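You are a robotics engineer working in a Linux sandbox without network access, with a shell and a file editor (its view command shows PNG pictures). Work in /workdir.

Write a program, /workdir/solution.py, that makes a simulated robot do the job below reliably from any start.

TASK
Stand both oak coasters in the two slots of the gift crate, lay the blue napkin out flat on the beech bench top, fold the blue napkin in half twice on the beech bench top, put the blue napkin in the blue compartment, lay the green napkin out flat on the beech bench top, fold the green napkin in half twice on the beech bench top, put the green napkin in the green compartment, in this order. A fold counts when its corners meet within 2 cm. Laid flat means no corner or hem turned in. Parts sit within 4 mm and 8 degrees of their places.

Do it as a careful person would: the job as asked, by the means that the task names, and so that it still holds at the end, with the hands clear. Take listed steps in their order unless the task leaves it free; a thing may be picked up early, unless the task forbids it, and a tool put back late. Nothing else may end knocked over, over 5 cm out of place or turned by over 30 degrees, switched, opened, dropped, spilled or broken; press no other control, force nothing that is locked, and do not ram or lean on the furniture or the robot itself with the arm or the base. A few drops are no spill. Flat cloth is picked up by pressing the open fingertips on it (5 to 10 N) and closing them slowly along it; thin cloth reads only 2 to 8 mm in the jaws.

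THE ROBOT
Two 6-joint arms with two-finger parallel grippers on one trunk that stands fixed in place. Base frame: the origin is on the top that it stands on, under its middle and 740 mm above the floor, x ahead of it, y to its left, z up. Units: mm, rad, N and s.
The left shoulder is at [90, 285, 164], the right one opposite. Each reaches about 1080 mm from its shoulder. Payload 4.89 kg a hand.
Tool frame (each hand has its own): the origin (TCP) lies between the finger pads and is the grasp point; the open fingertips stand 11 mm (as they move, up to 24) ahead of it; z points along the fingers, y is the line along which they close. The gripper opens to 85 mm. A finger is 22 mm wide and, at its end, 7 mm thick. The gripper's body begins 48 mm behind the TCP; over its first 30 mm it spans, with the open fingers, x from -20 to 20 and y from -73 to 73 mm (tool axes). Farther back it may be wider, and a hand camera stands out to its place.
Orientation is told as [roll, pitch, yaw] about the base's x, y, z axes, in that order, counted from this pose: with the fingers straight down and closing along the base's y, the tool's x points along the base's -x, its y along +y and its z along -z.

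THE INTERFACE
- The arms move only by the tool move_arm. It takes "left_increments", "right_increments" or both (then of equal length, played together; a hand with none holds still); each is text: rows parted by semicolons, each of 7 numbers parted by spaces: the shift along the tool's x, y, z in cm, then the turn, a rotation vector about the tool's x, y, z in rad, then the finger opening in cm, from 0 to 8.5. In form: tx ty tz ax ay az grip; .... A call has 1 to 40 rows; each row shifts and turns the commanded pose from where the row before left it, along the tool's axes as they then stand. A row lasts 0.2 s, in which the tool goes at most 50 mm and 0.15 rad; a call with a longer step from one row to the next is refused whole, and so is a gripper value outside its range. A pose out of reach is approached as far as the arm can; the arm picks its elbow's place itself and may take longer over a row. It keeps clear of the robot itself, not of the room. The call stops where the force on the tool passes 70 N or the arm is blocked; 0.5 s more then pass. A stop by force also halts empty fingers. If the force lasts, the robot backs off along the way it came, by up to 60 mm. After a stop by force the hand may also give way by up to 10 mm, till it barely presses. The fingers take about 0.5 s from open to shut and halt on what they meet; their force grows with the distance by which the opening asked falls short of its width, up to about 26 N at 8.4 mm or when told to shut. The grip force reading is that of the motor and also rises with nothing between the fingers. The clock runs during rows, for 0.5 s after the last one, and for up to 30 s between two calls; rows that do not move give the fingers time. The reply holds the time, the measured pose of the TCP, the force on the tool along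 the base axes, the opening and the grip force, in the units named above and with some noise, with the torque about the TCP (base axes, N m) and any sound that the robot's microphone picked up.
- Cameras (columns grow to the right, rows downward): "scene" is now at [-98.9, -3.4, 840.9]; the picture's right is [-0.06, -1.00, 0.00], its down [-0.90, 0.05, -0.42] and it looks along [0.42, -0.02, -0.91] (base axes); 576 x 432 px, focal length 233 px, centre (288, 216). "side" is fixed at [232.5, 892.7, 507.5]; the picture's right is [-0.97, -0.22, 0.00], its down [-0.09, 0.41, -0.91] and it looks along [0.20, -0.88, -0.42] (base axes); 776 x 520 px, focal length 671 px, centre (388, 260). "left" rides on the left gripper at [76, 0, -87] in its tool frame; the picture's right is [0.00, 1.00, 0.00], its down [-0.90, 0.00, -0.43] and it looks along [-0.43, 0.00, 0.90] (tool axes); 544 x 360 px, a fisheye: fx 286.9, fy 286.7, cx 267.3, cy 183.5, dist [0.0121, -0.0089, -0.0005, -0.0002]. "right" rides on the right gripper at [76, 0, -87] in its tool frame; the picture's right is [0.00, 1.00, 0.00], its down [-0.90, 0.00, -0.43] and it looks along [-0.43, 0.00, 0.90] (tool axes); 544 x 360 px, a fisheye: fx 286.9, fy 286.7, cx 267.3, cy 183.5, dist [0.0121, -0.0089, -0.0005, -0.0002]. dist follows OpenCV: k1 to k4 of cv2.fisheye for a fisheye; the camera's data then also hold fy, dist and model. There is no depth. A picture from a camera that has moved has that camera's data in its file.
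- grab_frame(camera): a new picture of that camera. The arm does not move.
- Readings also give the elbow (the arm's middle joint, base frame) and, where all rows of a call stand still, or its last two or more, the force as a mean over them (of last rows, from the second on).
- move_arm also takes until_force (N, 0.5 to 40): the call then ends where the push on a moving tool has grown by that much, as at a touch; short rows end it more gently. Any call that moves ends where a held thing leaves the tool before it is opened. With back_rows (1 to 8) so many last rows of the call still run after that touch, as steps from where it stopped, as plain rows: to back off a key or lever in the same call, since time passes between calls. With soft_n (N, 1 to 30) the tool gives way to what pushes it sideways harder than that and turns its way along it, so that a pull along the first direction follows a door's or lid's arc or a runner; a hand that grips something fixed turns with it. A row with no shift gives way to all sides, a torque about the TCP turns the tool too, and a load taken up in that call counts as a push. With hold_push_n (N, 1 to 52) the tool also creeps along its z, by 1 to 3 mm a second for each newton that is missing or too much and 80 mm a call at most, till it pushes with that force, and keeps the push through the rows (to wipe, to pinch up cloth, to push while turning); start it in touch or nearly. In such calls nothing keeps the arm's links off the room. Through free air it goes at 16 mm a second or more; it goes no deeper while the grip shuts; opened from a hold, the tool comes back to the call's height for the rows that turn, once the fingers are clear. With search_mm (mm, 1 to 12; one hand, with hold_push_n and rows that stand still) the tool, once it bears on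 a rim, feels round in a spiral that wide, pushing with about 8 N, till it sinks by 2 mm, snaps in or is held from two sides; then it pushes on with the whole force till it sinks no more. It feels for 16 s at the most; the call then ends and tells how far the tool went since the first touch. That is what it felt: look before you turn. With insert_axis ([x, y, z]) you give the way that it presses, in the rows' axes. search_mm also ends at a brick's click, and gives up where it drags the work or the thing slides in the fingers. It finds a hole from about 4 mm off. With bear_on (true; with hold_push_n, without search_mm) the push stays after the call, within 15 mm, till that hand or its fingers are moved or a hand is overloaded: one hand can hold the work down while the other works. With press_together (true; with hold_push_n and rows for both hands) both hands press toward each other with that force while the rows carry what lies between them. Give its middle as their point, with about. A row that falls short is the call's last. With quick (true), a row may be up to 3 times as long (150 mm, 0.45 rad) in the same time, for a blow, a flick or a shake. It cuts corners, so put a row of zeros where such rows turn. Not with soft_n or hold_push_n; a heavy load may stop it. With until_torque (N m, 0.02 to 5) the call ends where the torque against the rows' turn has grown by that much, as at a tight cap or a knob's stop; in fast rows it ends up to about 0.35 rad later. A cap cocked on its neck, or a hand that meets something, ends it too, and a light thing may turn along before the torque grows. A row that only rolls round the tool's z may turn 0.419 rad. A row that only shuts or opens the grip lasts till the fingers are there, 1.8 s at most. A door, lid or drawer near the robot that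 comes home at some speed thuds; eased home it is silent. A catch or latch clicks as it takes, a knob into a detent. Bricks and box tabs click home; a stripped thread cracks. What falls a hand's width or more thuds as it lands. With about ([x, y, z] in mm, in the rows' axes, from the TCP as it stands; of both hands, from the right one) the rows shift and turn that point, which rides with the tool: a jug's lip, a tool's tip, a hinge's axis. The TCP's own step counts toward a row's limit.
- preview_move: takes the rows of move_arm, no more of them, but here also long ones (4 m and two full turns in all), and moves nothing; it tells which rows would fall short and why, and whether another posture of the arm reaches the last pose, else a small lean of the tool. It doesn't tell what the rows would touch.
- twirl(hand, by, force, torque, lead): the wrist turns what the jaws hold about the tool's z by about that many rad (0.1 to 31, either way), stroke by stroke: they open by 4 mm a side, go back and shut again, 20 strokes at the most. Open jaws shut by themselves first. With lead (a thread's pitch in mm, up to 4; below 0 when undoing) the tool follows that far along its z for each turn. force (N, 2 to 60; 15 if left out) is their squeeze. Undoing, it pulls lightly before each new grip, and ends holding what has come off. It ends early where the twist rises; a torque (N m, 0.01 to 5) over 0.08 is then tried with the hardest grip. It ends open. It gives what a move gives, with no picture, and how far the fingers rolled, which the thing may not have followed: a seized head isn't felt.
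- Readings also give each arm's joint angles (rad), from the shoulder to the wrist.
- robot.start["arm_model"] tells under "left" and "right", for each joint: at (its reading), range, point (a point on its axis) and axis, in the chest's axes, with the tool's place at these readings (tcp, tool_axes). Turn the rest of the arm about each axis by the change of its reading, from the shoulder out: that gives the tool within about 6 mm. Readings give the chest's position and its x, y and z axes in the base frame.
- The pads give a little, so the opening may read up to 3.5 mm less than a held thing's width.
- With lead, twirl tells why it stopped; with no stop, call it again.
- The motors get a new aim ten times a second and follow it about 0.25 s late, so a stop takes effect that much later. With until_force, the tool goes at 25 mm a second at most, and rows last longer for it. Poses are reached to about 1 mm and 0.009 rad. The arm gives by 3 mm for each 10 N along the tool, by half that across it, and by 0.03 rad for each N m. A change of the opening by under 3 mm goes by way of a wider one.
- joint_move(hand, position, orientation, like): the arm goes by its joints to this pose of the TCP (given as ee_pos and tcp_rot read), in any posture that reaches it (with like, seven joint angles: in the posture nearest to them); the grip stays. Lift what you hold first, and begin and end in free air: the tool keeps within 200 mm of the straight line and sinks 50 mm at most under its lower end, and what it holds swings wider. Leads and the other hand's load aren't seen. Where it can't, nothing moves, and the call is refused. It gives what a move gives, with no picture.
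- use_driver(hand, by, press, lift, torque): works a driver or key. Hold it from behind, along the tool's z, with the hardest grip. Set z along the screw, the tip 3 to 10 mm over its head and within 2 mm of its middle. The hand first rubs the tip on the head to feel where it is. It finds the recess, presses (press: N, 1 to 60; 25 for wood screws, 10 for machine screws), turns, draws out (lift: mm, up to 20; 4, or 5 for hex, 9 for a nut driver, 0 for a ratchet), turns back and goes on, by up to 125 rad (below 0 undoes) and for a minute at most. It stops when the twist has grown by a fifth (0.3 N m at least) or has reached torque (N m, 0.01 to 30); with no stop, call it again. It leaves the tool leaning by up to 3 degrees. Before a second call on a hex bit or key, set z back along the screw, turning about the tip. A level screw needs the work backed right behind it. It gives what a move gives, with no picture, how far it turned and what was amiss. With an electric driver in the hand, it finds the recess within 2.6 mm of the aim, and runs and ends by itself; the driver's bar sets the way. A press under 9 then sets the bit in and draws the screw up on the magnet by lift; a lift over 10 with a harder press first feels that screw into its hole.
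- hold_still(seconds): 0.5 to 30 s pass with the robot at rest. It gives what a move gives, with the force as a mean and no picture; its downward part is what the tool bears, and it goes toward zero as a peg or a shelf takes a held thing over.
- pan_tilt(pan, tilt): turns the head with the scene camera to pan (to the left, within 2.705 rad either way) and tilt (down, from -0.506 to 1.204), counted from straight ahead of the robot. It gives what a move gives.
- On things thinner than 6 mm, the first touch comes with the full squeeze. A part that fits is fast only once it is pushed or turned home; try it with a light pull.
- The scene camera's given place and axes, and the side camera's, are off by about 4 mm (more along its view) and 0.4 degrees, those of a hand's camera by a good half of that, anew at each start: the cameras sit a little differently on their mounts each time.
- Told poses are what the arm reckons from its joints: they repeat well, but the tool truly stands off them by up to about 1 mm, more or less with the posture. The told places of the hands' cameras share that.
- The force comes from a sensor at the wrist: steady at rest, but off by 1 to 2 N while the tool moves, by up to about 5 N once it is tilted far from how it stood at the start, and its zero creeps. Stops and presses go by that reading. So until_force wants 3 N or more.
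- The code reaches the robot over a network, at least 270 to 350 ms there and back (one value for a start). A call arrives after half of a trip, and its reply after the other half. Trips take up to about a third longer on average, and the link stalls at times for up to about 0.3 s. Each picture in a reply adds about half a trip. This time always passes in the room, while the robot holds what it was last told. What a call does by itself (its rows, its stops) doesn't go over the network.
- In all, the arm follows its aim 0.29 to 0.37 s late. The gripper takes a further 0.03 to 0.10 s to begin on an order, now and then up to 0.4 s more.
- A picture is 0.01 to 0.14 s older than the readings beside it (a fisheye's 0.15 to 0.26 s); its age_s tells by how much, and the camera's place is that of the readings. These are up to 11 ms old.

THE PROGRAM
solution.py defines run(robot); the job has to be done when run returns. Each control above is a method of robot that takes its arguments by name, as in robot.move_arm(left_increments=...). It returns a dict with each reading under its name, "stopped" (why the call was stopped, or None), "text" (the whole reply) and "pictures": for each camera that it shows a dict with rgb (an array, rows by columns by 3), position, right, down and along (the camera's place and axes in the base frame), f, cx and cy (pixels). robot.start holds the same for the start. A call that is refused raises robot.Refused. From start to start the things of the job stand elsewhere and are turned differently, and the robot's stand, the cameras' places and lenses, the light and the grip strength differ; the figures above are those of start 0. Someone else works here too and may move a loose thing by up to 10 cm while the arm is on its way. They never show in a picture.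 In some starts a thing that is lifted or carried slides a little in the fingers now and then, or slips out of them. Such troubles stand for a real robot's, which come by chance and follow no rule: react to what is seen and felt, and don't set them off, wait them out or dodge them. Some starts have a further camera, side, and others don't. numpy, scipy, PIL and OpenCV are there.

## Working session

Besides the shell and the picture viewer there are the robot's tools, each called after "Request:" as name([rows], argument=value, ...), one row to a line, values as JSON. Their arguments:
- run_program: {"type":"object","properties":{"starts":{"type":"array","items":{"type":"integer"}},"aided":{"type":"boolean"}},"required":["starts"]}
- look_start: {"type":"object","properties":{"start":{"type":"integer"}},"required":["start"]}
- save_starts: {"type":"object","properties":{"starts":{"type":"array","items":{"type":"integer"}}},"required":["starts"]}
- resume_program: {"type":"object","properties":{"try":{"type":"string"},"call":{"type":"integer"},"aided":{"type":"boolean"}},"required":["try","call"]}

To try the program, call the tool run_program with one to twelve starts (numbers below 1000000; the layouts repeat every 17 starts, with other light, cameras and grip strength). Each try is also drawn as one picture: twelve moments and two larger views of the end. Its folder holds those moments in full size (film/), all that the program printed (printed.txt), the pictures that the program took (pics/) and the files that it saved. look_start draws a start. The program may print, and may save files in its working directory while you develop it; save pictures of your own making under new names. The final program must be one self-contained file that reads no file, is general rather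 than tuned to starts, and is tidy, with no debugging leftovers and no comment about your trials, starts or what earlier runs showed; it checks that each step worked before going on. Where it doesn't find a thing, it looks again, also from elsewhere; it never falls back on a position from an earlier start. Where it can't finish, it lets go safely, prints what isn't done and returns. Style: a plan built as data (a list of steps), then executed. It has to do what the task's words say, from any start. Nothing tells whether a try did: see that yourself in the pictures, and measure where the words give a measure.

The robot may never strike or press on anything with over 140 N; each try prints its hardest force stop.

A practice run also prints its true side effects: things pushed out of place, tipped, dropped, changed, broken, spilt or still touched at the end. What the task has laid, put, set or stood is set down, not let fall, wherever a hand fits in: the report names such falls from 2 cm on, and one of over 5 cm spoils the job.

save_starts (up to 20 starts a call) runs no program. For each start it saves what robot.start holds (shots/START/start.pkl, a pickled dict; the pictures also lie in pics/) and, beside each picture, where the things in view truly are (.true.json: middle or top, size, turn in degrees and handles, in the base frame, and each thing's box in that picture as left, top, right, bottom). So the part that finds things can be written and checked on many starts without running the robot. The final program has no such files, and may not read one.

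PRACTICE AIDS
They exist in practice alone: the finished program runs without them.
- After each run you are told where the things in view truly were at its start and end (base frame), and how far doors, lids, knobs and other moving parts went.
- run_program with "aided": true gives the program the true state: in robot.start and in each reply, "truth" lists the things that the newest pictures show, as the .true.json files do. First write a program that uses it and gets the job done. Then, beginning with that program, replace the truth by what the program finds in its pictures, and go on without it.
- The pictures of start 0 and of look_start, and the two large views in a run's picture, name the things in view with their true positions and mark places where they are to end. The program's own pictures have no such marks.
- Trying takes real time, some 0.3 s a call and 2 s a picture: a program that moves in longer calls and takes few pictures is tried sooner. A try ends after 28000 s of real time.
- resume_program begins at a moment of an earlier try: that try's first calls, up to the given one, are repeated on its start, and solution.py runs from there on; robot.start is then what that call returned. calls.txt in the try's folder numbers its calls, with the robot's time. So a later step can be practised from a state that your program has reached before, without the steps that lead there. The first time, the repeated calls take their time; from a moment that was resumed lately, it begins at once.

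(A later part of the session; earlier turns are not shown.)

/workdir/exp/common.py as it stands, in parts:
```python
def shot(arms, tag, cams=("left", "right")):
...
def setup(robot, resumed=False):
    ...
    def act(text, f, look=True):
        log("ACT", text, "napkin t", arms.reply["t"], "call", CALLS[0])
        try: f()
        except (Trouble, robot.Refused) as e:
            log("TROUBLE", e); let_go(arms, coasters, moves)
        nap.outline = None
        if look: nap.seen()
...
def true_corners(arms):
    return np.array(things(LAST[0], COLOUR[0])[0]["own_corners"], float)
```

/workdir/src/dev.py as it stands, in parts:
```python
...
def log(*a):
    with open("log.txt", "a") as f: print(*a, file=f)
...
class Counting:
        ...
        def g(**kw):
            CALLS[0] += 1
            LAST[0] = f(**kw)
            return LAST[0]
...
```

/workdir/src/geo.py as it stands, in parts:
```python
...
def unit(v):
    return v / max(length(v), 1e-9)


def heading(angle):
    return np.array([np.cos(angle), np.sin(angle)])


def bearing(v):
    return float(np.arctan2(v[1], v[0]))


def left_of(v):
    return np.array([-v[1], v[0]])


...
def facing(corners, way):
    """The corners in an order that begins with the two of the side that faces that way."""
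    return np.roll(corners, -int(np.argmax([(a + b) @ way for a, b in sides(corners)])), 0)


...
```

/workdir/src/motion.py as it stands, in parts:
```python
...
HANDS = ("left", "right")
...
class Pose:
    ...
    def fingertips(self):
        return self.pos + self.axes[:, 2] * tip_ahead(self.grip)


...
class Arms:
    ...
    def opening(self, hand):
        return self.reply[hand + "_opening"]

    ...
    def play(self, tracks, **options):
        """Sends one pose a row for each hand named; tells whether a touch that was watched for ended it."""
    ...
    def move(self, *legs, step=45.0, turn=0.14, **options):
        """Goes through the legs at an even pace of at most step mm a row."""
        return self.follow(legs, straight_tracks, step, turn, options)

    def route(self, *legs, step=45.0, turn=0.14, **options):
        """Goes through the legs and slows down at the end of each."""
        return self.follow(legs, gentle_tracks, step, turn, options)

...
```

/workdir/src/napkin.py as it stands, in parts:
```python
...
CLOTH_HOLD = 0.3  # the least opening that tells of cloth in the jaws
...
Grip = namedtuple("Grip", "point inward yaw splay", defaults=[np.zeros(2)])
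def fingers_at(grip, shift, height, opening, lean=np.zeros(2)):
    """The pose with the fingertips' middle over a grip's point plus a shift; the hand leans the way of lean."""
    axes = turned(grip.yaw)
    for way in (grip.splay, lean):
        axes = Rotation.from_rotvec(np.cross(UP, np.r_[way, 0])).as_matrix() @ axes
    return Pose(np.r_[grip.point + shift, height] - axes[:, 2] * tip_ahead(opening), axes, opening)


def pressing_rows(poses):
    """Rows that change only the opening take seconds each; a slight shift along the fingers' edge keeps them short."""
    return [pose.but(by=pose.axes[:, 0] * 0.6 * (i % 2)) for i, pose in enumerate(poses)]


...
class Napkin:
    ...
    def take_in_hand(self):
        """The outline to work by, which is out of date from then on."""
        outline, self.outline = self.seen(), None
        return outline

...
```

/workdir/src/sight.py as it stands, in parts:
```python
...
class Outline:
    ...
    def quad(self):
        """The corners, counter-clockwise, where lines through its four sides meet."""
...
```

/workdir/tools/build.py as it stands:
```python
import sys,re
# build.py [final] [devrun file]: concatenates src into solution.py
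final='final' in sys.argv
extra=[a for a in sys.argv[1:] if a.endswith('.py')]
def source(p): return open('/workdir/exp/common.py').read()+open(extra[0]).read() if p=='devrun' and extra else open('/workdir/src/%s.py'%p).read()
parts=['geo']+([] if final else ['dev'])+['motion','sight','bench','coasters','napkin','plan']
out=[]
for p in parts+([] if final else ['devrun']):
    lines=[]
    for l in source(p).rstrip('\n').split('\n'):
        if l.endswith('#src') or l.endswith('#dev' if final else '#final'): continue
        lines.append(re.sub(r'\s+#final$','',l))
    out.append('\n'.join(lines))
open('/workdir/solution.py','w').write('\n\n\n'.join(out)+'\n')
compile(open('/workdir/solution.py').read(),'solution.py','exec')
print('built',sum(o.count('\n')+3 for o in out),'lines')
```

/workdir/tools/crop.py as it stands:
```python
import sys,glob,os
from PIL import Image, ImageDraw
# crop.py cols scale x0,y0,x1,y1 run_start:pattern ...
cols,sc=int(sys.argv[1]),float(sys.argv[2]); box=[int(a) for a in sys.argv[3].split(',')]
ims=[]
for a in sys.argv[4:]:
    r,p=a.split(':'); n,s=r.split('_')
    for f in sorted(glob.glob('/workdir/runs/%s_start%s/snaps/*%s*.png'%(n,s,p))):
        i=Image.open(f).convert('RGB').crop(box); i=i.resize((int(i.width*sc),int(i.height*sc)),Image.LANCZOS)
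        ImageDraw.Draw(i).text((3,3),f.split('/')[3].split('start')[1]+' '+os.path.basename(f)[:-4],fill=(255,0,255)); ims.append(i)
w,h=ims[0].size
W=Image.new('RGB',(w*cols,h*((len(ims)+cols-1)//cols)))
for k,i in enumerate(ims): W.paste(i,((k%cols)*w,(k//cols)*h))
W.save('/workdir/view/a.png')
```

Request:
resume_program(try="018_start10", call=87, aided=true)

```text
start 10: the program ran to its end; ended at 439 s after 51 calls; force stops 0; side effects: none; picture: runs/021_start10/film.png
truly, at the start (base frame, mm): oak coaster middle [592.0, 317.0, 53.0], turned -8.0 degrees; oak coaster middle [600.0, 372.0, 53.0], turned -8.0 degrees; blue napkin middle [455.0, -379.0, 21.0], its own corners [[453.0, -402.0, 1.0], [528.0, -397.0, 2.0], [520.0, -364.0, 9.0], [360.0, -345.0, 1.0]], 23% lying open; beech bench top top [325.0, -125.0, 0.0], turned -90.0 degrees; blue compartment top [475.0, -233.0, 6.0], turned 0.0 degrees; green napkin middle [494.0, 185.0, 22.0], its own corners [[496.0, 163.0, 4.0], [580.0, 159.0, 1.0], [552.0, 153.0, 52.0], [403.0, 256.0, 1.0]], 22% lying open; green compartment top [475.0, -17.0, 6.0], turned 0.0 degrees; light switch rocker middle [736.0, 200.0, 403.0], turned to 7.0 degrees (shut -7.0, open 7.0); plywood gift crate middle [475.0, -125.0, 18.0], turned 0.0 degrees; coaster holder middle [596.0, 344.0, 12.0], turned -8.0 degrees; yellow t-shirt middle [271.0, 300.0, 33.0], its own corners (two of the hem, then the upper outer ends) [[306.0, 387.0, 2.0], [179.0, 286.0, 2.0], [253.0, 263.0, 1.0], [357.0, 339.0, 1.0]], the middle of its top edge [317.0, 229.0, 10.0], 21% lying open
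truly, at the end (base frame, mm): oak coaster middle [592.0, 317.0, 53.0], turned -8.0 degrees; oak coaster middle [600.0, 372.0, 53.0], turned -8.0 degrees; blue napkin middle [235.0, -6.0, 5.0], its own corners [[346.0, 36.0, 3.0], [122.0, 31.0, 2.0], [121.0, 33.0, 1.0], [360.0, 31.0, 2.0]], 41% lying open; beech bench top top [325.0, -125.0, 0.0], turned -90.0 degrees; blue compartment top [475.0, -233.0, 6.0], turned 0.0 degrees; green napkin middle [494.0, 185.0, 22.0], its own corners [[496.0, 163.0, 4.0], [580.0, 159.0, 1.0], [552.0, 153.0, 52.0], [403.0, 256.0, 1.0]], 22% lying open; green compartment top [475.0, -17.0, 6.0], turned 0.0 degrees; yellow t-shirt middle [271.0, 300.0, 33.0], its own corners (two of the hem, then the upper outer ends) [[306.0, 387.0, 2.0], [179.0, 286.0, 2.0], [253.0, 263.0, 1.0], [357.0, 339.0, 1.0]], the middle of its top edge [317.0, 229.0, 10.0], 21% lying open; plywood gift crate middle [475.0, -125.0, 18.0], turned 0.0 degrees
truly, parts that move: light switch rocker turns from -7 (shut) to 7 (open) degrees: 7 at the start, 7 to 7 on the way, 7 at the end
```

```bash
cd /workdir; cat runs/021*/log.txt | sed 's/np.float64//g'
```

```text
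seen area 0.49 quad [[99, -58], [347, -61], [354, 62], [98, 63]] sides [248. 123. 256. 122.] dents [1. 5. 5. 4.] t 243.3  TRUE [([[358,56,3],[99,60,2],[105,60,1],[361,56,2]],0.51,9.0)]
op 45 press 2.0 depth 22 splay 0.15 rows 10 z0 [(2.6), (2.6)] z1 [(3.1), (2.8)] open [9.2, 3.6] moved [[16, 0], [19, -1], [-16, 3], [-18, 2]]
    after [[108, 57, 1], [103, 55, 2], [364, 59, 2], [357, 60, 3]]
op 45 press 3.5 depth 22 splay 0.15 rows 10 z0 [(3.0), (2.7)] z1 [(2.8), (2.6)] open [9.2, 2.4] moved [[15, -8], [16, -9], [-17, -10], [-16, -10]]
    after [[108, 51, 1], [103, 48, 1], [364, 57, 2], [358, 57, 3]]
op 45 press 1.0 depth 22 splay 0.15 rows 10 z0 [(2.5), (4.5)] z1 [(2.9), (2.9)] open [9.2, 2.4] moved [[19, 1], [18, 2], [-12, -9], [-14, -7]]
    after [[105, 48, 1], [109, 52, 1], [365, 48, 1], [355, 53, 3]]
op 45 press 5.0 depth 13 splay 0.15 rows 10 z0 [(2.5), (2.6)] z1 [(2.5), (3.0)] open [9.2, 4.8] moved [[20, -10], [16, -11], [-17, 4], [-16, 3]]
    after [[107, 43, 2], [110, 48, 1], [367, 51, 1], [358, 55, 3]]
op 45 press 2.0 depth 13 splay 0.15 rows 10 z0 [(2.5), (2.7)] z1 [(2.6), (7.3)] open [8.8, 2.4] moved [[14, -7], [17, -6], [-18, -1], [-19, -1]]
    after [[108, 40, 1], [108, 37, 2], [361, 41, 1], [354, 44, 3]]
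op 70 press 2.0 depth 22 splay 0.15 rows 10 z0 [(3.3), (2.7)] z1 [(2.9), (3.4)] open [8.8, 2.4] moved [[30, -7], [30, -5], [-28, -8], [-33, -8]]
    after [[124, 34, 1], [123, 33, 2], [351, 29, 1], [340, 33, 3]]
op 45 press 7.0 depth 22 splay 0.15 rows 10 z0 [(2.5), (2.4)] z1 [(2.5), (2.7)] open [3.1, 2.4] moved [[22, -3], [24, -3], [-16, 1], [-20, 3]]
    after [[121, 33, 1], [122, 31, 2], [360, 31, 2], [346, 36, 3]]
```

```bash
cd /workdir; for s in 0 1 2 3 4 5 6 7 8 9 10 11; do echo "== $s"; head -1 runs/018_start$s/log.txt | grep -o "press2[^,]*"; grep -B1 -A5 "ACT fold again" runs/018_start$s/log.txt | sed 's/.*\(^[a-z]*\).*TRUE/\1/' | cut -c1-200; done
```

```text
== 0
press2': 9.0
seen [([[358,53,4],[135,39,2],[113,60,3],[362,56,2]],0.5,25.0)]
ACT fold again napkin t 215.5 call 87
pinched [([[340,52,4],[151,44,2],[129,61,3],[353,49,2]],0.43,23.0)]
lifted [([[161,54,34],[144,50,23],[129,-23,1],[202,-27,1]],0.13,151.0)]
down [([[216,60,5],[185,51,1],[142,-28,1],[208,-22,1]],0.3,46.0)]
seen [([[215,60,6],[184,51,1],[142,-28,1],[208,-22,1]],0.31,44.0)]
ACT put napkin t 246.3 call 98
== 1
press2': 5.0
seen [([[366,37,1],[114,51,12],[103,61,1],[326,46,3]],0.47,19.0)]
ACT fold again napkin t 229.4 call 87
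pinched [([[339,55,1],[136,51,10],[123,63,1],[318,50,1]],0.43,18.0)]
lifted [([[163,63,39],[143,51,38],[159,60,23],[171,53,31]],0.09,154.0)]
down [([[221,64,4],[200,46,11],[187,57,1],[195,51,1]],0.24,25.0)]
seen [([[221,65,3],[200,46,11],[187,58,1],[195,51,1]],0.26,27.0)]
ACT put napkin t 260.8 call 98
== 2
press2': 9.0
== 3
press2': 5.0
== 4
press2': 9.0
seen [([[97,53,1],[94,59,3],[349,58,2],[350,60,1]],0.5,16.0)]
ACT fold again napkin t 214.4 call 87
pinched [([[124,70,1],[122,73,4],[324,55,2],[342,39,1]],0.42,21.0)]
lifted [([[164,11,1],[149,59,28],[170,57,43],[178,9,1]],0.13,153.0)]
down [([[172,9,1],[193,67,1],[225,64,1],[184,9,1]],0.28,28.0)]
seen [([[172,10,1],[193,70,1],[226,66,1],[184,10,1]],0.29,29.0)]
ACT put napkin t 248.4 call 98
== 5
press2': 5.0
== 6
press2': 9.0
seen [([[101,55,1],[100,51,14],[349,55,6],[339,43,1]],0.48,14.0)]
ACT fold again napkin t 230.8 call 87
pinched [([[123,57,2],[125,49,14],[320,53,9],[321,32,1]],0.4,23.0)]
lifted [([[144,47,33],[133,37,34],[169,54,42],[139,21,23]],0.1,156.0)]
down [([[197,51,5],[198,43,17],[220,60,1],[192,25,10]],0.23,26.0)]
seen [([[197,52,3],[197,43,17],[221,59,1],[192,25,10]],0.24,30.0)]
ACT put napkin t 262.9 call 98
== 7
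press2': 5.0
seen [([[99,70,1],[92,74,1],[346,46,2],[352,47,1]],0.49,13.0)]
ACT fold again napkin t 215.5 call 87
pinched [([[112,65,1],[108,68,2],[324,51,2],[335,48,1]],0.43,23.0)]
lifted [([[150,64,24],[143,61,26],[161,72,37],[151,64,21]],0.1,156.0)]
down [([[192,66,1],[192,68,3],[213,73,1],[194,66,1]],0.24,28.0)]
seen [([[191,66,1],[192,68,3],[213,74,1],[193,66,1]],0.26,19.0)]
ACT put napkin t 246.9 call 98
== 8
press2': 9.0
seen [([[97,75,1],[92,76,3],[342,46,1],[348,44,1]],0.5,8.0)]
ACT fold again napkin t 204.6 call 87
pinched [([[120,72,1],[120,72,4],[320,44,2],[327,42,1]],0.41,27.0)]
lifted [([[155,66,38],[151,65,38],[173,64,39],[154,53,14]],0.08,162.0)]
down [([[207,62,3],[205,59,4],[218,65,1],[187,54,4]],0.24,32.0)]
seen [([[206,62,3],[204,58,4],[218,65,1],[187,53,4]],0.26,26.0)]
ACT put napkin t 234.5 call 98
== 9
press2': 5.0
seen [([[345,57,1],[101,31,2],[94,63,2],[346,56,1]],0.5,23.0)]
ACT fold again napkin t 210.2 call 87
pinched [([[322,53,1],[114,31,2],[113,61,2],[331,50,1]],0.42,20.0)]
lifted [([[154,62,34],[147,39,30],[147,52,28],[169,38,9]],0.08,152.0)]
down [([[207,64,7],[195,42,11],[194,53,10],[189,30,1]],0.25,23.0)]
seen [([[206,63,8],[194,41,11],[193,53,10],[188,31,1]],0.28,20.0)]
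ACT put napkin t 244.1 call 98
== 10
press2': 9.0
seen [([[358,56,3],[99,60,2],[105,60,1],[361,56,2]],0.51,9.0)]
ACT fold again napkin t 241.1 call 87
pinched [([[336,53,2],[115,50,2],[117,51,1],[349,47,2]],0.44,22.0)]
lifted [([[158,68,36],[130,42,24],[148,5,1],[157,26,1]],0.1,155.0)]
down [([[201,67,4],[186,47,18],[167,9,16],[192,31,1]],0.27,26.0)]
seen [([[201,67,4],[185,47,17],[166,9,16],[192,31,1]],0.28,24.0)]
ACT put napkin t 272.3 call 98
== 11
press2': 5.0
seen [([[360,45,1],[106,66,1],[96,50,1],[331,43,5]],0.5,19.0)]
ACT fold again napkin t 216.8 call 87
pinched [([[332,52,1],[130,66,1],[121,50,1],[322,43,2]],0.41,31.0)]
lifted [([[155,56,36],[146,50,37],[140,39,23],[166,52,45]],0.1,164.0)]
down [([[210,63,12],[200,53,4],[188,39,3],[209,49,4]],0.24,34.0)]
seen [([[210,62,12],[199,53,2],[187,38,3],[207,49,2]],0.27,25.0)]
ACT put napkin t 248.0 call 98
```

```bash
cd /workdir; cat > exp/e22.py <<'EOF'
def fold2(nap, opening, press, depth=22, off=3.0, lean=0.4, rows=12):
    arms, moves = nap.arms, nap.moves
    a, b, c, d = facing(nap.take_in_hand().quad(), heading(0))
    left, right = (b + c) / 2, (a + d) / 2
    along = unit(left - right); way = -left_of(along)
    grips = {"left": Grip(left - depth * along - off * way, way, bearing(-along), 0.15 * along), "right": Grip(right + 18 * along - off * way, way, bearing(along), -0.15 * along)}
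    def at(hand, z, gap=opening): return fingers_at(grips[hand], 0, z, gap)
    c0 = true_corners(arms)
    order = sorted(range(4), key=lambda i: (c0[i, 0] > 220, c0[i, 2]))
    def tell(tag): log(tag, true_corners(arms)[order].round().astype(int).tolist(), [arms.opening(h) for h in HANDS])
    tell("before")
    arms.route(*[{hand: at(hand, z) for hand in grips} for z in (125, 22)])
    arms.move({h: at(h, 6) for h in grips}, step=5)
    gaps = [opening] * 8 + list(np.linspace(opening, 0, rows)) + [0, 0]
    arms.play({h: pressing_rows([at(h, arms.aim[h].fingertips()[2], g) for g in gaps]) for h in HANDS}, hold_push_n=press)
    log("moved", (true_corners(arms) - c0)[order, :2].round().astype(int).tolist(), [arms.opening(h) for h in HANDS]); shot(arms, "g-pinched", ["left"])
    arms.holding = {h: CLOTH_HOLD for h in HANDS}
    hang = 125 - opening / 2
    end = np.array([300.0, 0.0])
    start = (sum(g.point for g in grips.values()) / 2 - end) @ way
    ends = {h: g._replace(point=g.point - way * start) for h, g in grips.items()}
    arms.route({h: fingers_at(g, way * start, hang + 40, 0) for h, g in ends.items()}, step=15)
    tell("lifted"); shot(arms, "h-lifted", ["left"])
    arms.route({h: fingers_at(g, way * -135, hang + 40, 0) for h, g in ends.items()}, step=20)
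    def at2(gone, height, share=1.0, gap=0.0):
        return {hand: fingers_at(grip, way * gone, height, gap, way * lean * share) for hand, grip in ends.items()}
    level = 4.0
    arms.move(at2(-125, hang + 15, 0), at2(-90, hang - 5, 0.33), at2(-30, 30), at2(0, level + 8), step=12)
    tell("down"); shot(arms, "i-down", ["left"])
    arms.holding.clear()
    arms.move(at2(1, level + 10, gap=12), at2(3, level + 12, gap=24), at2(3 + 40 * lean, level + 40, gap=28), step=8)
    arms.route(at2(3 + 55 * lean, level + 125, 0, 40))
    tell("end")

def run(robot):
    robot = Counting(robot); arms, bench, moves, nap, act = setup(robot, True)
    v = dict(opening=70, press=2.5)
    log(v)
    try: act("fold again", lambda: fold2(nap, **v))
    except Exception: log("CRASH", traceback.format_exc()[-900:]); print("crash")
EOF
python3 tools/build.py exp/e22.py
```

```text
built 1427 lines
```

Request:
resume_program(try="018_start10", call=87, aided=true)

```text
start 10: the program ran to its end; ended at 282 s after 15 calls; force stops 0; side effects: none; picture: runs/022_start10/film.png
truly, at the start (base frame, mm): oak coaster middle [592.0, 317.0, 53.0], turned -8.0 degrees; oak coaster middle [600.0, 372.0, 53.0], turned -8.0 degrees; blue napkin middle [455.0, -379.0, 21.0], its own corners [[453.0, -402.0, 1.0], [528.0, -397.0, 2.0], [520.0, -364.0, 9.0], [360.0, -345.0, 1.0]], 23% lying open; beech bench top top [325.0, -125.0, 0.0], turned -90.0 degrees; blue compartment top [475.0, -233.0, 6.0], turned 0.0 degrees; green napkin middle [494.0, 185.0, 22.0], its own corners [[496.0, 163.0, 4.0], [580.0, 159.0, 1.0], [552.0, 153.0, 52.0], [403.0, 256.0, 1.0]], 22% lying open; green compartment top [475.0, -17.0, 6.0], turned 0.0 degrees; light switch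 rocker middle [736.0, 200.0, 403.0], turned to 7.0 degrees (shut -7.0, open 7.0); plywood gift crate middle [475.0, -125.0, 18.0], turned 0.0 degrees; coaster holder middle [596.0, 344.0, 12.0], turned -8.0 degrees; yellow t-shirt middle [271.0, 300.0, 33.0], its own corners (two of the hem, then the upper outer ends) [[306.0, 387.0, 2.0], [179.0, 286.0, 2.0], [253.0, 263.0, 1.0], [357.0, 339.0, 1.0]], the middle of its top edge [317.0, 229.0, 10.0], 21% lying open
truly, at the end (base frame, mm): oak coaster middle [592.0, 317.0, 53.0], turned -8.0 degrees; oak coaster middle [600.0, 372.0, 53.0], turned -8.0 degrees; blue napkin middle [261.0, -2.0, 4.0], its own corners [[205.0, 64.0, 5.0], [208.0, 55.0, 6.0], [201.0, 49.0, 6.0], [175.0, 44.0, 1.0]], 29% lying open; beech bench top top [325.0, -125.0, 0.0], turned -90.0 degrees; blue compartment top [475.0, -233.0, 6.0], turned 0.0 degrees; green napkin middle [494.0, 185.0, 22.0], its own corners [[496.0, 163.0, 4.0], [580.0, 159.0, 1.0], [552.0, 153.0, 52.0], [403.0, 256.0, 1.0]], 22% lying open; green compartment top [475.0, -17.0, 6.0], turned 0.0 degrees; plywood gift crate middle [475.0, -125.0, 18.0], turned 0.0 degrees; red t-shirt middle [270.0, -551.0, 34.0], its own corners (two of the hem, then the upper outer ends) [[357.0, -586.0, 2.0], [258.0, -459.0, 2.0], [233.0, -534.0, 1.0], [309.0, -637.0, 1.0]], the middle of its top edge [200.0, -597.0, 10.0], 21% lying open; yellow t-shirt middle [271.0, 300.0, 33.0], its own corners (two of the hem, then the upper outer ends) [[306.0, 387.0, 2.0], [179.0, 286.0, 2.0], [253.0, 263.0, 1.0], [357.0, 339.0, 1.0]], the middle of its top edge [317.0, 229.0, 10.0], 21% lying open
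truly, parts that move: light switch rocker turns from -7 (shut) to 7 (open) degrees: 7 at the start, 7 to 7 on the way, 7 at the end
```

Request:
resume_program(try="018_start8", call=87, aided=true)

```text
start 8: the program ran to its end; ended at 242 s after 15 calls; force stops 0; side effects: none; picture: runs/023_start8/film.png
truly, at the start (base frame, mm): oak coaster middle [510.0, 307.0, 53.0], turned 0.0 degrees; oak coaster middle [510.0, 363.0, 53.0], turned 0.0 degrees; blue napkin middle [455.0, -378.0, 21.0], its own corners [[453.0, -402.0, 1.0], [529.0, -397.0, 2.0], [520.0, -364.0, 9.0], [360.0, -345.0, 1.0]], 23% lying open; beech bench top top [325.0, -125.0, 0.0], turned -90.0 degrees; blue compartment top [475.0, -233.0, 6.0], turned 0.0 degrees; green napkin middle [479.0, 170.0, 22.0], its own corners [[479.0, 156.0, 2.0], [544.0, 190.0, 21.0], [539.0, 153.0, 41.0], [401.0, 160.0, 3.0]], 17% lying open; green compartment top [475.0, -17.0, 6.0], turned 0.0 degrees; light switch rocker middle [735.0, 200.0, 403.0], turned to 7.0 degrees (shut -7.0, open 7.0); folded teal t-shirt middle [522.0, -616.0, 30.0], turned -89.0 degrees; folded teal t-shirt middle [525.0, -614.0, 10.0], turned -91.0 degrees; plywood gift crate middle [475.0, -125.0, 18.0], turned 0.0 degrees; red t-shirt middle [270.0, -551.0, 34.0], its own corners (two of the hem, then the upper outer ends) [[357.0, -586.0, 2.0], [258.0, -459.0, 2.0], [233.0, -534.0, 1.0], [309.0, -637.0, 1.0]], the middle of its top edge [200.0, -597.0, 10.0], 21% lying open; coaster holder middle [510.0, 335.0, 12.0], turned 0.0 degrees
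truly, at the end (base frame, mm): oak coaster middle [510.0, 307.0, 53.0], turned 0.0 degrees; oak coaster middle [510.0, 363.0, 53.0], turned 0.0 degrees; blue napkin middle [257.0, -8.0, 5.0], its own corners [[181.0, 43.0, 1.0], [212.0, 61.0, 3.0], [228.0, 67.0, 1.0], [183.0, 32.0, 1.0]], 28% lying open; beech bench top top [325.0, -125.0, 0.0], turned -90.0 degrees; blue compartment top [475.0, -233.0, 6.0], turned 0.0 degrees; green napkin middle [479.0, 170.0, 22.0], its own corners [[479.0, 156.0, 2.0], [544.0, 190.0, 21.0], [539.0, 153.0, 41.0], [401.0, 160.0, 3.0]], 17% lying open; green compartment top [475.0, -17.0, 6.0], turned 0.0 degrees; plywood gift crate middle [475.0, -125.0, 18.0], turned 0.0 degrees; red t-shirt middle [270.0, -551.0, 34.0], its own corners (two of the hem, then the upper outer ends) [[357.0, -586.0, 2.0], [258.0, -459.0, 2.0], [233.0, -534.0, 1.0], [309.0, -637.0, 1.0]], the middle of its top edge [200.0, -597.0, 10.0], 21% lying open; yellow t-shirt middle [270.0, 300.0, 33.0], its own corners (two of the hem, then the upper outer ends) [[306.0, 387.0, 2.0], [179.0, 286.0, 2.0], [253.0, 263.0, 1.0], [357.0, 339.0, 1.0]], the middle of its top edge [317.0, 230.0, 10.0], 21% lying open
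truly, parts that move: light switch rocker turns from -7 (shut) to 7 (open) degrees: 7 at the start, 7 to 7 on the way, 7 at the end
```

```bash
cd /workdir; cat runs/02[23]*/log.txt | sed 's/np.float64//g'; python3 tools/crop.py 4 0.8 60,60,480,360 022_10:[ghi]- 022_10:005 023_8:[ghi]- 023_8:005
```

```text
{'opening': 70, 'press': 2.5}
ACT fold again napkin t 241.5 call 0
seen area 0.49 quad [[99, -58], [347, -61], [354, 62], [98, 64]] sides [248. 123. 256. 122.] dents [1. 5. 5. 4.] t 243.3  TRUE [([[358,56,3],[99,60,2],[105,60,1],[361,56,2]],0.51,9.0)]
before [[105, 60, 1], [99, 60, 2], [361, 56, 2], [358, 56, 3]] [85.2, 85.2]
moved [[29, 1], [32, 0], [-28, 0], [-30, -3]] [9.2, 2.9]
lifted [[207, 48, 32], [206, 55, 38], [230, 49, 6], [227, 56, 24]] [9.2, 2.4]
down [[202, 49, 5], [208, 56, 6], [175, 44, 1], [206, 64, 5]] [9.2, 2.4]
end [[201, 49, 6], [208, 55, 6], [175, 44, 1], [205, 64, 5]] [39.6, 40.0]
seen area 0.27 quad [[194, -67], [320, -62], [325, 66], [179, 59]] sides [126. 127. 147. 127.] dents [16.  4. 12. 16.] t 281.5  TRUE [([[205,64,5],[208,55,6],[201,49,6],[175,44,1]],0.29,28.0)]
{'opening': 70, 'press': 2.5}
ACT fold again napkin t 204.9 call 0
seen area 0.50 quad [[82, -48], [330, -79], [350, 43], [94, 74]] sides [250. 123. 258. 123.] dents [1. 4. 4. 3.] t 206.6  TRUE [([[97,75,1],[92,76,3],[342,46,1],[348,44,1]],0.5,8.0)]
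before [[97, 75, 1], [92, 76, 3], [342, 46, 1], [348, 44, 1]] [84.8, 84.8]
moved [[28, -6], [28, -9], [-30, -1], [-24, -5]] [8.4, 2.8]
lifted [[213, 42, 11], [213, 58, 30], [238, 62, 40], [219, 36, 8]] [8.0, 2.4]
down [[181, 43, 1], [212, 61, 4], [228, 67, 1], [183, 32, 1]] [4.3, 2.4]
end [[181, 43, 1], [212, 61, 3], [228, 67, 1], [183, 32, 1]] [40.5, 40.0]
seen area 0.28 quad [[194, -70], [317, -73], [339, 48], [182, 66]] sides [124. 122. 158. 137.] dents [11.  3. 25. 25.] t 241.3  TRUE [([[181,43,1],[212,61,3],[228,67,1],[183,32,1]],0.28,31.0)]
```

View /workdir/view/a.png

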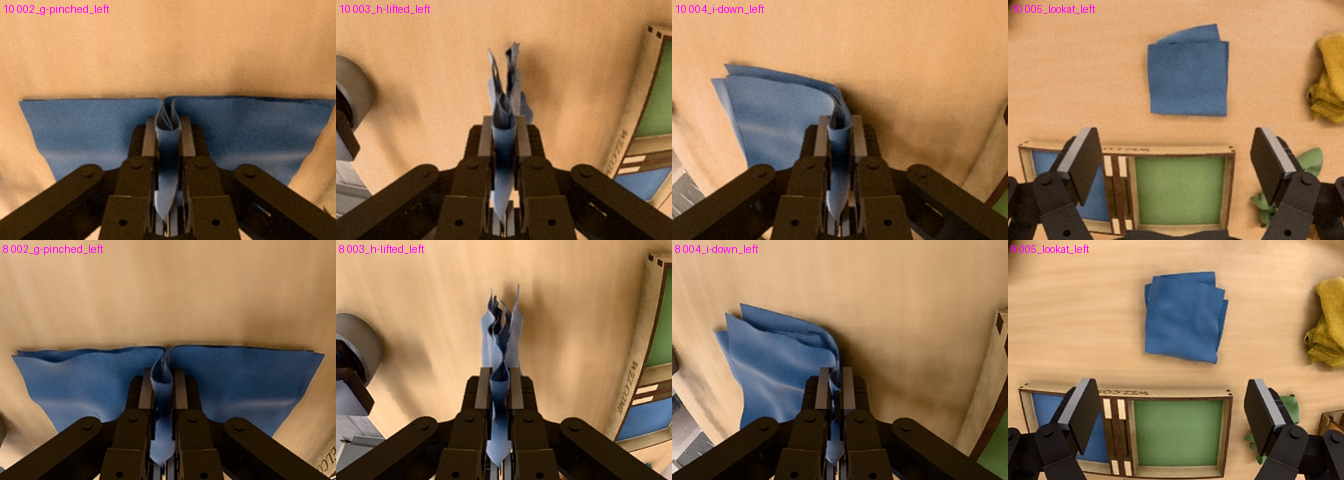

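```bash
cd /workdir; python3 tools/crop.py 3 4 215,100,325,240 022_10:[ghi]- 023_8:[ghi]-; python3 - <<'EOF'
from PIL import Image
import numpy as np
i=np.array(Image.open('/workdir/view/a.png')).astype(float)
Image.fromarray((255*(i/255)**0.55).astype('uint8')).save('/workdir/view/a.png')
EOF
```

```text
(no output)
```

View /workdir/view/a.png

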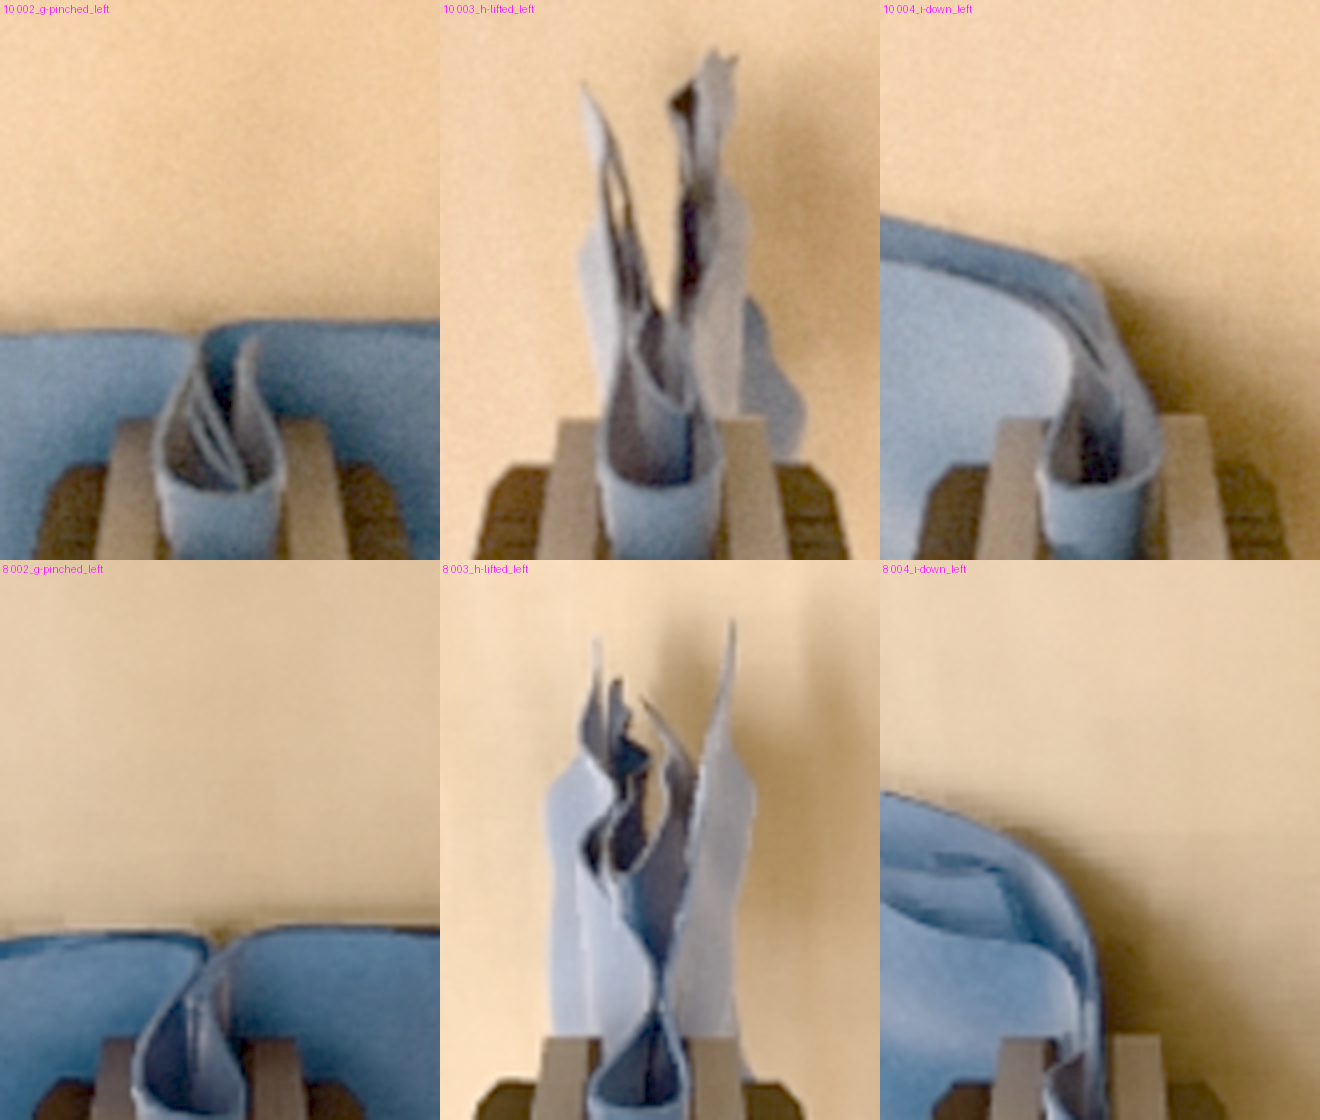

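```bash
cd /workdir; for s in 0 1 4 6 7 8 9 10 11; do grep -A1 "ACT fold again" runs/018_start$s/log.txt | tail -1 | grep -o " o[0-9.]*" | tr '\n' ' '; echo -n "| "; done; echo; sed -i 's/v = dict(opening=70, press=2.5)/v = dict(opening=60, press=2.5, off=7.0)/' exp/e22.py; python3 tools/build.py exp/e22.py
```

```text
 o9.6  o9.2 |  o2.8  o2.0 |  o2.4  o2.4 |  o2.8  o2.1 |  o2.9  o2.3 |  o2.8  o2.4 |  o5.2  o2.7 |  o7.9  o2.4 |  o2.6  o2.9 | 
built 1427 lines
```

Request:
resume_program(try="018_start10", call=87, aided=true)

```text
start 10: the program ran to its end; ended at 297 s after 15 calls; force stops 0; side effects: none; picture: runs/024_start10/film.png
truly, at the start (base frame, mm): oak coaster middle [592.0, 317.0, 53.0], turned -8.0 degrees; oak coaster middle [600.0, 372.0, 53.0], turned -8.0 degrees; blue napkin middle [455.0, -379.0, 21.0], its own corners [[453.0, -402.0, 1.0], [528.0, -397.0, 2.0], [520.0, -364.0, 9.0], [360.0, -345.0, 1.0]], 23% lying open; beech bench top top [325.0, -125.0, 0.0], turned -90.0 degrees; blue compartment top [475.0, -233.0, 6.0], turned 0.0 degrees; green napkin middle [494.0, 185.0, 22.0], its own corners [[496.0, 163.0, 4.0], [580.0, 159.0, 1.0], [552.0, 153.0, 52.0], [403.0, 256.0, 1.0]], 22% lying open; green compartment top [475.0, -17.0, 6.0], turned 0.0 degrees; light switch rocker middle [736.0, 200.0, 403.0], turned to 7.0 degrees (shut -7.0, open 7.0); plywood gift crate middle [475.0, -125.0, 18.0], turned 0.0 degrees; coaster holder middle [596.0, 344.0, 12.0], turned -8.0 degrees; yellow t-shirt middle [271.0, 300.0, 33.0], its own corners (two of the hem, then the upper outer ends) [[306.0, 387.0, 2.0], [179.0, 286.0, 2.0], [253.0, 263.0, 1.0], [357.0, 339.0, 1.0]], the middle of its top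 edge [317.0, 229.0, 10.0], 21% lying open
truly, at the end (base frame, mm): oak coaster middle [592.0, 317.0, 53.0], turned -8.0 degrees; oak coaster middle [600.0, 372.0, 53.0], turned -8.0 degrees; blue napkin middle [258.0, 2.0, 3.0], its own corners [[194.0, 64.0, 3.0], [212.0, 64.0, 7.0], [214.0, 66.0, 7.0], [177.0, 48.0, 1.0]], 28% lying open; beech bench top top [325.0, -125.0, 0.0], turned -90.0 degrees; blue compartment top [475.0, -233.0, 6.0], turned 0.0 degrees; green napkin middle [494.0, 185.0, 22.0], its own corners [[496.0, 163.0, 4.0], [580.0, 159.0, 1.0], [552.0, 153.0, 52.0], [403.0, 256.0, 1.0]], 22% lying open; green compartment top [475.0, -17.0, 6.0], turned 0.0 degrees; plywood gift crate middle [475.0, -125.0, 18.0], turned 0.0 degrees; red t-shirt middle [270.0, -551.0, 34.0], its own corners (two of the hem, then the upper outer ends) [[357.0, -586.0, 2.0], [258.0, -459.0, 2.0], [233.0, -534.0, 1.0], [309.0, -637.0, 1.0]], the middle of its top edge [200.0, -597.0, 10.0], 21% lying open; yellow t-shirt middle [271.0, 300.0, 33.0], its own corners (two of the hem, then the upper outer ends) [[306.0, 387.0, 2.0], [179.0, 286.0, 2.0], [253.0, 263.0, 1.0], [357.0, 339.0, 1.0]], the middle of its top edge [317.0, 229.0, 10.0], 21% lying open
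truly, parts that move: light switch rocker turns from -7 (shut) to 7 (open) degrees: 7 at the start, 7 to 7 on the way, 7 at the end
```

Request:
resume_program(try="018_start8", call=87, aided=true)

```text
start 8: the program ran to its end; ended at 244 s after 15 calls; force stops 0; side effects: none; picture: runs/025_start8/film.png
truly, at the start (base frame, mm): oak coaster middle [510.0, 307.0, 53.0], turned 0.0 degrees; oak coaster middle [510.0, 363.0, 53.0], turned 0.0 degrees; blue napkin middle [455.0, -378.0, 21.0], its own corners [[453.0, -402.0, 1.0], [529.0, -397.0, 2.0], [520.0, -364.0, 9.0], [360.0, -345.0, 1.0]], 23% lying open; beech bench top top [325.0, -125.0, 0.0], turned -90.0 degrees; blue compartment top [475.0, -233.0, 6.0], turned 0.0 degrees; green napkin middle [479.0, 170.0, 22.0], its own corners [[479.0, 156.0, 2.0], [544.0, 190.0, 21.0], [539.0, 153.0, 41.0], [401.0, 160.0, 3.0]], 17% lying open; green compartment top [475.0, -17.0, 6.0], turned 0.0 degrees; light switch rocker middle [735.0, 200.0, 403.0], turned to 7.0 degrees (shut -7.0, open 7.0); folded teal t-shirt middle [522.0, -616.0, 30.0], turned -89.0 degrees; folded teal t-shirt middle [525.0, -614.0, 10.0], turned -91.0 degrees; plywood gift crate middle [475.0, -125.0, 18.0], turned 0.0 degrees; red t-shirt middle [270.0, -551.0, 34.0], its own corners (two of the hem, then the upper outer ends) [[357.0, -586.0, 2.0], [258.0, -459.0, 2.0], [233.0, -534.0, 1.0], [309.0, -637.0, 1.0]], the middle of its top edge [200.0, -597.0, 10.0], 21% lying open; coaster holder middle [510.0, 335.0, 12.0], turned 0.0 degrees
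truly, at the end (base frame, mm): oak coaster middle [510.0, 307.0, 53.0], turned 0.0 degrees; oak coaster middle [510.0, 363.0, 53.0], turned 0.0 degrees; blue napkin middle [253.0, -4.0, 4.0], its own corners [[205.0, 63.0, 3.0], [205.0, 60.0, 5.0], [216.0, 70.0, 1.0], [187.0, 59.0, 6.0]], 27% lying open; beech bench top top [325.0, -125.0, 0.0], turned -90.0 degrees; blue compartment top [475.0, -233.0, 6.0], turned 0.0 degrees; green napkin middle [479.0, 170.0, 22.0], its own corners [[479.0, 156.0, 2.0], [544.0, 190.0, 21.0], [539.0, 153.0, 41.0], [401.0, 160.0, 3.0]], 17% lying open; green compartment top [475.0, -17.0, 6.0], turned 0.0 degrees; plywood gift crate middle [475.0, -125.0, 18.0], turned 0.0 degrees; red t-shirt middle [270.0, -551.0, 34.0], its own corners (two of the hem, then the upper outer ends) [[357.0, -586.0, 2.0], [258.0, -459.0, 2.0], [233.0, -534.0, 1.0], [309.0, -637.0, 1.0]], the middle of its top edge [200.0, -597.0, 10.0], 21% lying open; yellow t-shirt middle [270.0, 300.0, 33.0], its own corners (two of the hem, then the upper outer ends) [[306.0, 387.0, 2.0], [179.0, 286.0, 2.0], [253.0, 263.0, 1.0], [357.0, 339.0, 1.0]], the middle of its top edge [317.0, 230.0, 10.0], 21% lying open
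truly, parts that move: light switch rocker turns from -7 (shut) to 7 (open) degrees: 7 at the start, 7 to 7 on the way, 7 at the end
```

```bash
cd /workdir; cat runs/02[45]*/log.txt | sed 's/np.float64//g'
```

```text
{'opening': 60, 'press': 2.5, 'off': 7.0}
ACT fold again napkin t 241.5 call 0
seen area 0.49 quad [[99, -58], [347, -61], [354, 62], [98, 64]] sides [248. 123. 256. 122.] dents [1. 5. 5. 4.] t 243.3  TRUE [([[358,56,3],[99,60,2],[105,60,1],[361,56,2]],0.51,9.0)]
before [[105, 60, 1], [99, 60, 2], [361, 56, 2], [358, 56, 3]] [85.2, 85.2]
moved [[25, 2], [29, 2], [-17, -8], [-22, -4]] [2.9, 2.4]
lifted [[205, 64, 47], [203, 62, 47], [229, 48, 6], [226, 62, 20]] [2.9, 2.4]
down [[214, 66, 7], [212, 64, 7], [177, 48, 1], [194, 64, 3]] [2.9, 2.4]
end [[214, 66, 7], [212, 64, 7], [177, 48, 1], [194, 64, 3]] [40.4, 40.0]
seen area 0.28 quad [[182, -58], [316, -60], [322, 63], [174, 67]] sides [134. 123. 149. 126.] dents [ 4.  4. 17. 17.] t 296.4  TRUE [([[194,64,3],[212,64,7],[214,66,7],[177,48,1]],0.28,14.0)]
{'opening': 60, 'press': 2.5, 'off': 7.0}
ACT fold again napkin t 204.9 call 0
seen area 0.50 quad [[82, -48], [330, -79], [350, 43], [94, 74]] sides [250. 123. 258. 123.] dents [1. 4. 4. 3.] t 206.6  TRUE [([[97,75,1],[92,76,3],[342,46,1],[348,44,1]],0.5,8.0)]
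before [[97, 75, 1], [92, 76, 3], [342, 46, 1], [348, 44, 1]] [84.8, 84.8]
moved [[17, -5], [21, -6], [-25, 1], [-17, -5]] [2.8, 8.8]
lifted [[207, 58, 33], [204, 56, 35], [230, 65, 34], [202, 46, 7]] [2.8, 8.4]
down [[206, 63, 3], [206, 60, 4], [216, 70, 1], [188, 58, 6]] [2.8, 8.8]
end [[205, 63, 3], [205, 60, 5], [216, 70, 1], [187, 59, 6]] [40.5, 40.0]
seen area 0.27 quad [[189, -62], [308, -78], [334, 45], [191, 70]] sides [120. 125. 145. 132.] dents [ 3.  3. 13. 13.] t 243.1  TRUE [([[205,63,3],[205,60,5],[216,70,1],[187,59,6]],0.27,21.0)]
```

```bash
cd /workdir; cat tools/dry2.py; cat src_old/kin.py; cat > exp/e26.py <<'EOF'
def fold2(nap, depth=28, beyond=10, press=5, tilt=0.08, lean=0.5, rows=12):
    arms, moves = nap.arms, nap.moves
    a, b, c, d = facing(nap.take_in_hand().quad(), heading(0))   # a far right, b far left, c near left, d near right
    along = unit(c - d); way = -left_of(along)
    opening = depth + beyond
    mid = depth - opening / 2
    grips = {"left": Grip(c - 20 * along + mid * way, way, bearing(-along), 0.15 * along), "right": Grip(d + 18 * along + mid * way, way, bearing(along), -0.15 * along)}
    def at(hand, z, gap=opening): return fingers_at(grips[hand], way * (opening - gap) / 2, z, gap, -way * tilt)
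    c0 = true_corners(arms)
    order = sorted(range(4), key=lambda i: (c0[i, 0] > 220, c0[i, 2]))
    def tell(tag): log(tag, true_corners(arms)[order].round().astype(int).tolist(), [arms.opening(h) for h in HANDS])
    tell("before")
    arms.route(*[{hand: at(hand, z) for hand in grips} for z in (125, 22)])
    arms.move({h: at(h, 6) for h in grips}, step=5)
    def close(gaps): arms.play({h: pressing_rows([at(h, arms.aim[h].fingertips()[2], g) for g in gaps]) for h in HANDS}, hold_push_n=press)
    gaps = list(np.linspace(opening, 0, rows))
    close([opening] * 6 + gaps[:7]); shot(arms, "f-closing", ["left"])
    close(gaps[7:] + [0, 0])
    tell("pinched"); shot(arms, "g-pinched", ["left"])
    arms.holding = {h: CLOTH_HOLD for h in HANDS}
    starts = {h: g.point + way * opening / 2 for h, g in grips.items()}
    far = unit(b - a); out = -left_of(far)
    ends = {"left": Grip(b - 20 * far - depth * out, out, bearing(-far), 0.15 * far), "right": Grip(a + 18 * far - depth * out, out, bearing(far), -0.15 * far)}
    def at2(part, height, share=1.0, gap=0.0, more=0.0):
        return {h: fingers_at(g, (starts[h] - g.point) * (1 - part) + out * more, height, gap, out * lean * share) for h, g in ends.items()}
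    arms.move(at2(0.08, 25, 0), at2(0.4, 80, 0), step=12)
    tell("lifted"); shot(arms, "h-lifted", ["left"])
    arms.move(at2(0.6, 78, 0.3), at2(0.9, 28), at2(1, 12), step=12)
    tell("down"); shot(arms, "i-down", ["left"])
    arms.holding.clear()
    arms.move(at2(1, 14, gap=12, more=1), at2(1, 16, gap=24, more=3), at2(1, 44, gap=28, more=3 + 40 * lean), step=8)
    arms.route(at2(1, 130, 0, 40, 3 + 55 * lean))
    tell("end")

def run(robot):
    robot = Counting(robot); arms, bench, moves, nap, act = setup(robot, True)
    v = dict()
    log(v)
    try: act("fold again", lambda: fold2(nap, **v))
    except Exception: log("CRASH", traceback.format_exc()[-900:]); print("crash")
EOF
python3 tools/build.py exp/e26.py
```

```text
import sys,os,glob,json,pickle,inspect,shutil
import numpy as np
from PIL import Image
# dry2.py start run tag=num,num,... : runs solution.run on a fake robot that replays the pictures of a run by caller
st,run=sys.argv[1],sys.argv[2]
order={a.split('=')[0]:a.split('=')[1].split(',') for a in sys.argv[3:]}
d='/tmp/%s_start%s'%(os.environ.get('N','19'),st); shutil.rmtree(d,ignore_errors=True); os.makedirs(d); os.chdir(d)
sys.path.insert(0,'/workdir'); sys.path.insert(0,'/workdir/src_old')
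import solution as S, kin
from scipy.spatial.transform import Rotation as R
def load(f):
    d=json.load(open(f[:-4]+'.json')); d['rgb']=np.array(Image.open(f).convert('RGB')); return d
def find(n):
    r,n=n.split(':') if ':' in n else (run,n)
    return glob.glob('/workdir/runs/%s/snaps/%03d_*.png'%(r,int(n)))[0]
class Fake:
    class Refused(Exception): pass
    def __init__(s):
        s.start=pickle.load(open('/workdir/shots/6/start.pkl','rb')); s.r=dict(s.start); s.held=2.0; s.n={}; s.last=None; s.said=set()
        s.p={h:np.array(s.start[h+'_ee_pos'],float) for h in S.HANDS}; s.R={h:S.turned(0) for h in S.HANDS}
        s.q={h:np.array(s.start[h+'_joint angles'])[kin.J] for h in S.HANDS}
    def move_arm(s,**kw):
        who=[f.function for f in inspect.stack()[1:7] if f.function not in('play','follow','move','route','g')][:1]
        for h in S.HANDS:
            if h+'_increments' not in kw: continue
            rows=np.array([r.split() for r in kw[h+'_increments'].split(';')],float); assert len(rows)<=40
            rng=np.array([kin.M[h]['range'][j] for j in kin.J]); bad=None; k=3 if kw.get('quick') else 1
            for r in rows:
                if np.linalg.norm(r[:3])>5*k or np.linalg.norm(r[3:6])>0.15*k: print('TOO LONG',who,r)
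                s.p[h]=s.p[h]+s.R[h]@r[:3]*10; s.R[h]=s.R[h]@R.from_rotvec(r[3:6]).as_matrix()
                s.q[h],e=kin.ik(h,s.p[h],s.R[h],s.q[h]); m=np.minimum(s.q[h]-rng[:,0],rng[:,1]-s.q[h])
                if e>0.01 or m.min()<0: bad=(s.p[h].round().tolist(),round(e,3),int(m.argmin()),round(m.min(),2))
            if bad: print('REACH',who,h,bad)
            s.r[h+'_ee_pos']=s.p[h].tolist(); s.r[h+'_tcp_rot']=R.from_matrix(s.R[h]@S.FINGERS_DOWN).as_euler('xyz').tolist()
            s.r[h+'_opening']=max(rows[-1,6]*10,s.held)
        s.r['t']+=len(rows)*0.2+0.9; s.r['stopped']=None; s.r['text']=''
        return dict(s.r)
    def hold_still(s,seconds): s.r['t']+=seconds; return dict(s.r)
    def grab_frame(s,camera):
        names=[f.function.replace('_','') for f in inspect.stack()[1:6]]
        tag=[n for n in names if n not in('g','snap','look')][0]
        fs=[find(n) for n in order[tag]] if tag in order else sorted(glob.glob('/workdir/runs/%s/snaps/*_%s_*.png'%(run,tag)))
        if fs:
            k=s.n.get(tag,0); s.n[tag]=k+1; s.last=load(fs[min(k,len(fs)-1)]); s.r['truth']=s.last.get('truth')
        return dict(s.r,pictures={camera:s.last})
F=Fake()
if 'first' in order: F.start=dict(F.start,truth=load(find(order['first'][0]))['truth'])
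S.run(F)
os.system("grep -E -A12 '^CRASH' log.txt; grep -E '^(ACT|TROUBLE|END|DONE|BACK)' log.txt | cut -c1-150")
import numpy as np, pickle
from scipy.spatial.transform import Rotation
from motion import *
M=pickle.load(open('/workdir/shots/0/start.pkl','rb'))['arm_model']
J=[0,1,3,4,5,6]
def fk(hand,q):
    m=M[hand]; R=np.eye(3); t=np.zeros(3); pts=[]; axs=[]
    for k,j in enumerate(J):
        p=np.array(m['point'][j])+[0,0,164]; a=np.array(m['axis'][j]); a=a/np.linalg.norm(a)
        pts.append(R@p+t); axs.append(R@a)
        r=Rotation.from_rotvec(a*(q[k]-m['at'][j])).as_matrix()
        t=t+R@(p-r@p); R=R@r
    return R@(np.array(m['tcp'])+[0,0,164])+t, R@np.array(m['tool_axes']).T, np.array(pts), np.array(axs)
def q0(hand): return np.array([M[hand]['at'][j] for j in J])
def ik(hand,pos,R,q):
    q=q.copy()
    for i in range(50):
        p,Rr,pts,axs=fk(hand,q)
        e=np.r_[(pos-p)/300,Rotation.from_matrix(R@Rr.T).as_rotvec()]
        if np.linalg.norm(e)<1e-4: break
        Jm=np.vstack([np.cross(axs,p-pts).T/300,axs.T])
        dq=Jm.T@np.linalg.solve(Jm@Jm.T+1e-5*np.eye(6),e)
        q+=dq*min(1,0.3/abs(dq).max())
    return q,np.linalg.norm(e)
def follow(hand,poses,q=None,verbose=True):
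    q=q0(hand) if q is None else q
    p,R,_,_=fk(hand,q); cur=Pose(p,R,0)
    rng=np.array([M[hand]['range'][j] for j in J])
    for P in poses:
        worst=0;marg=9;jump=0
        for i in range(20):
            w=cur.toward(P,(i+1)/20); qn,e=ik(hand,w.pos,w.axes,q); worst=max(worst,e); jump=max(jump,abs(qn-q).max()); q=qn
            marg=min(marg,(q-rng[:,0]).min(),(rng[:,1]-q).min())
        cur=P
        if verbose:
            pts=fk(hand,q)[2]
            print(hand,P.pos.round(),'q',np.round(q,2).tolist(),'err %.3f marg %.2f jump %.2f'%(worst,marg,jump),'elbow',pts[2].round(),'w1',pts[3].round(),'w2',pts[4].round())
    return q
built 1427 lines
```

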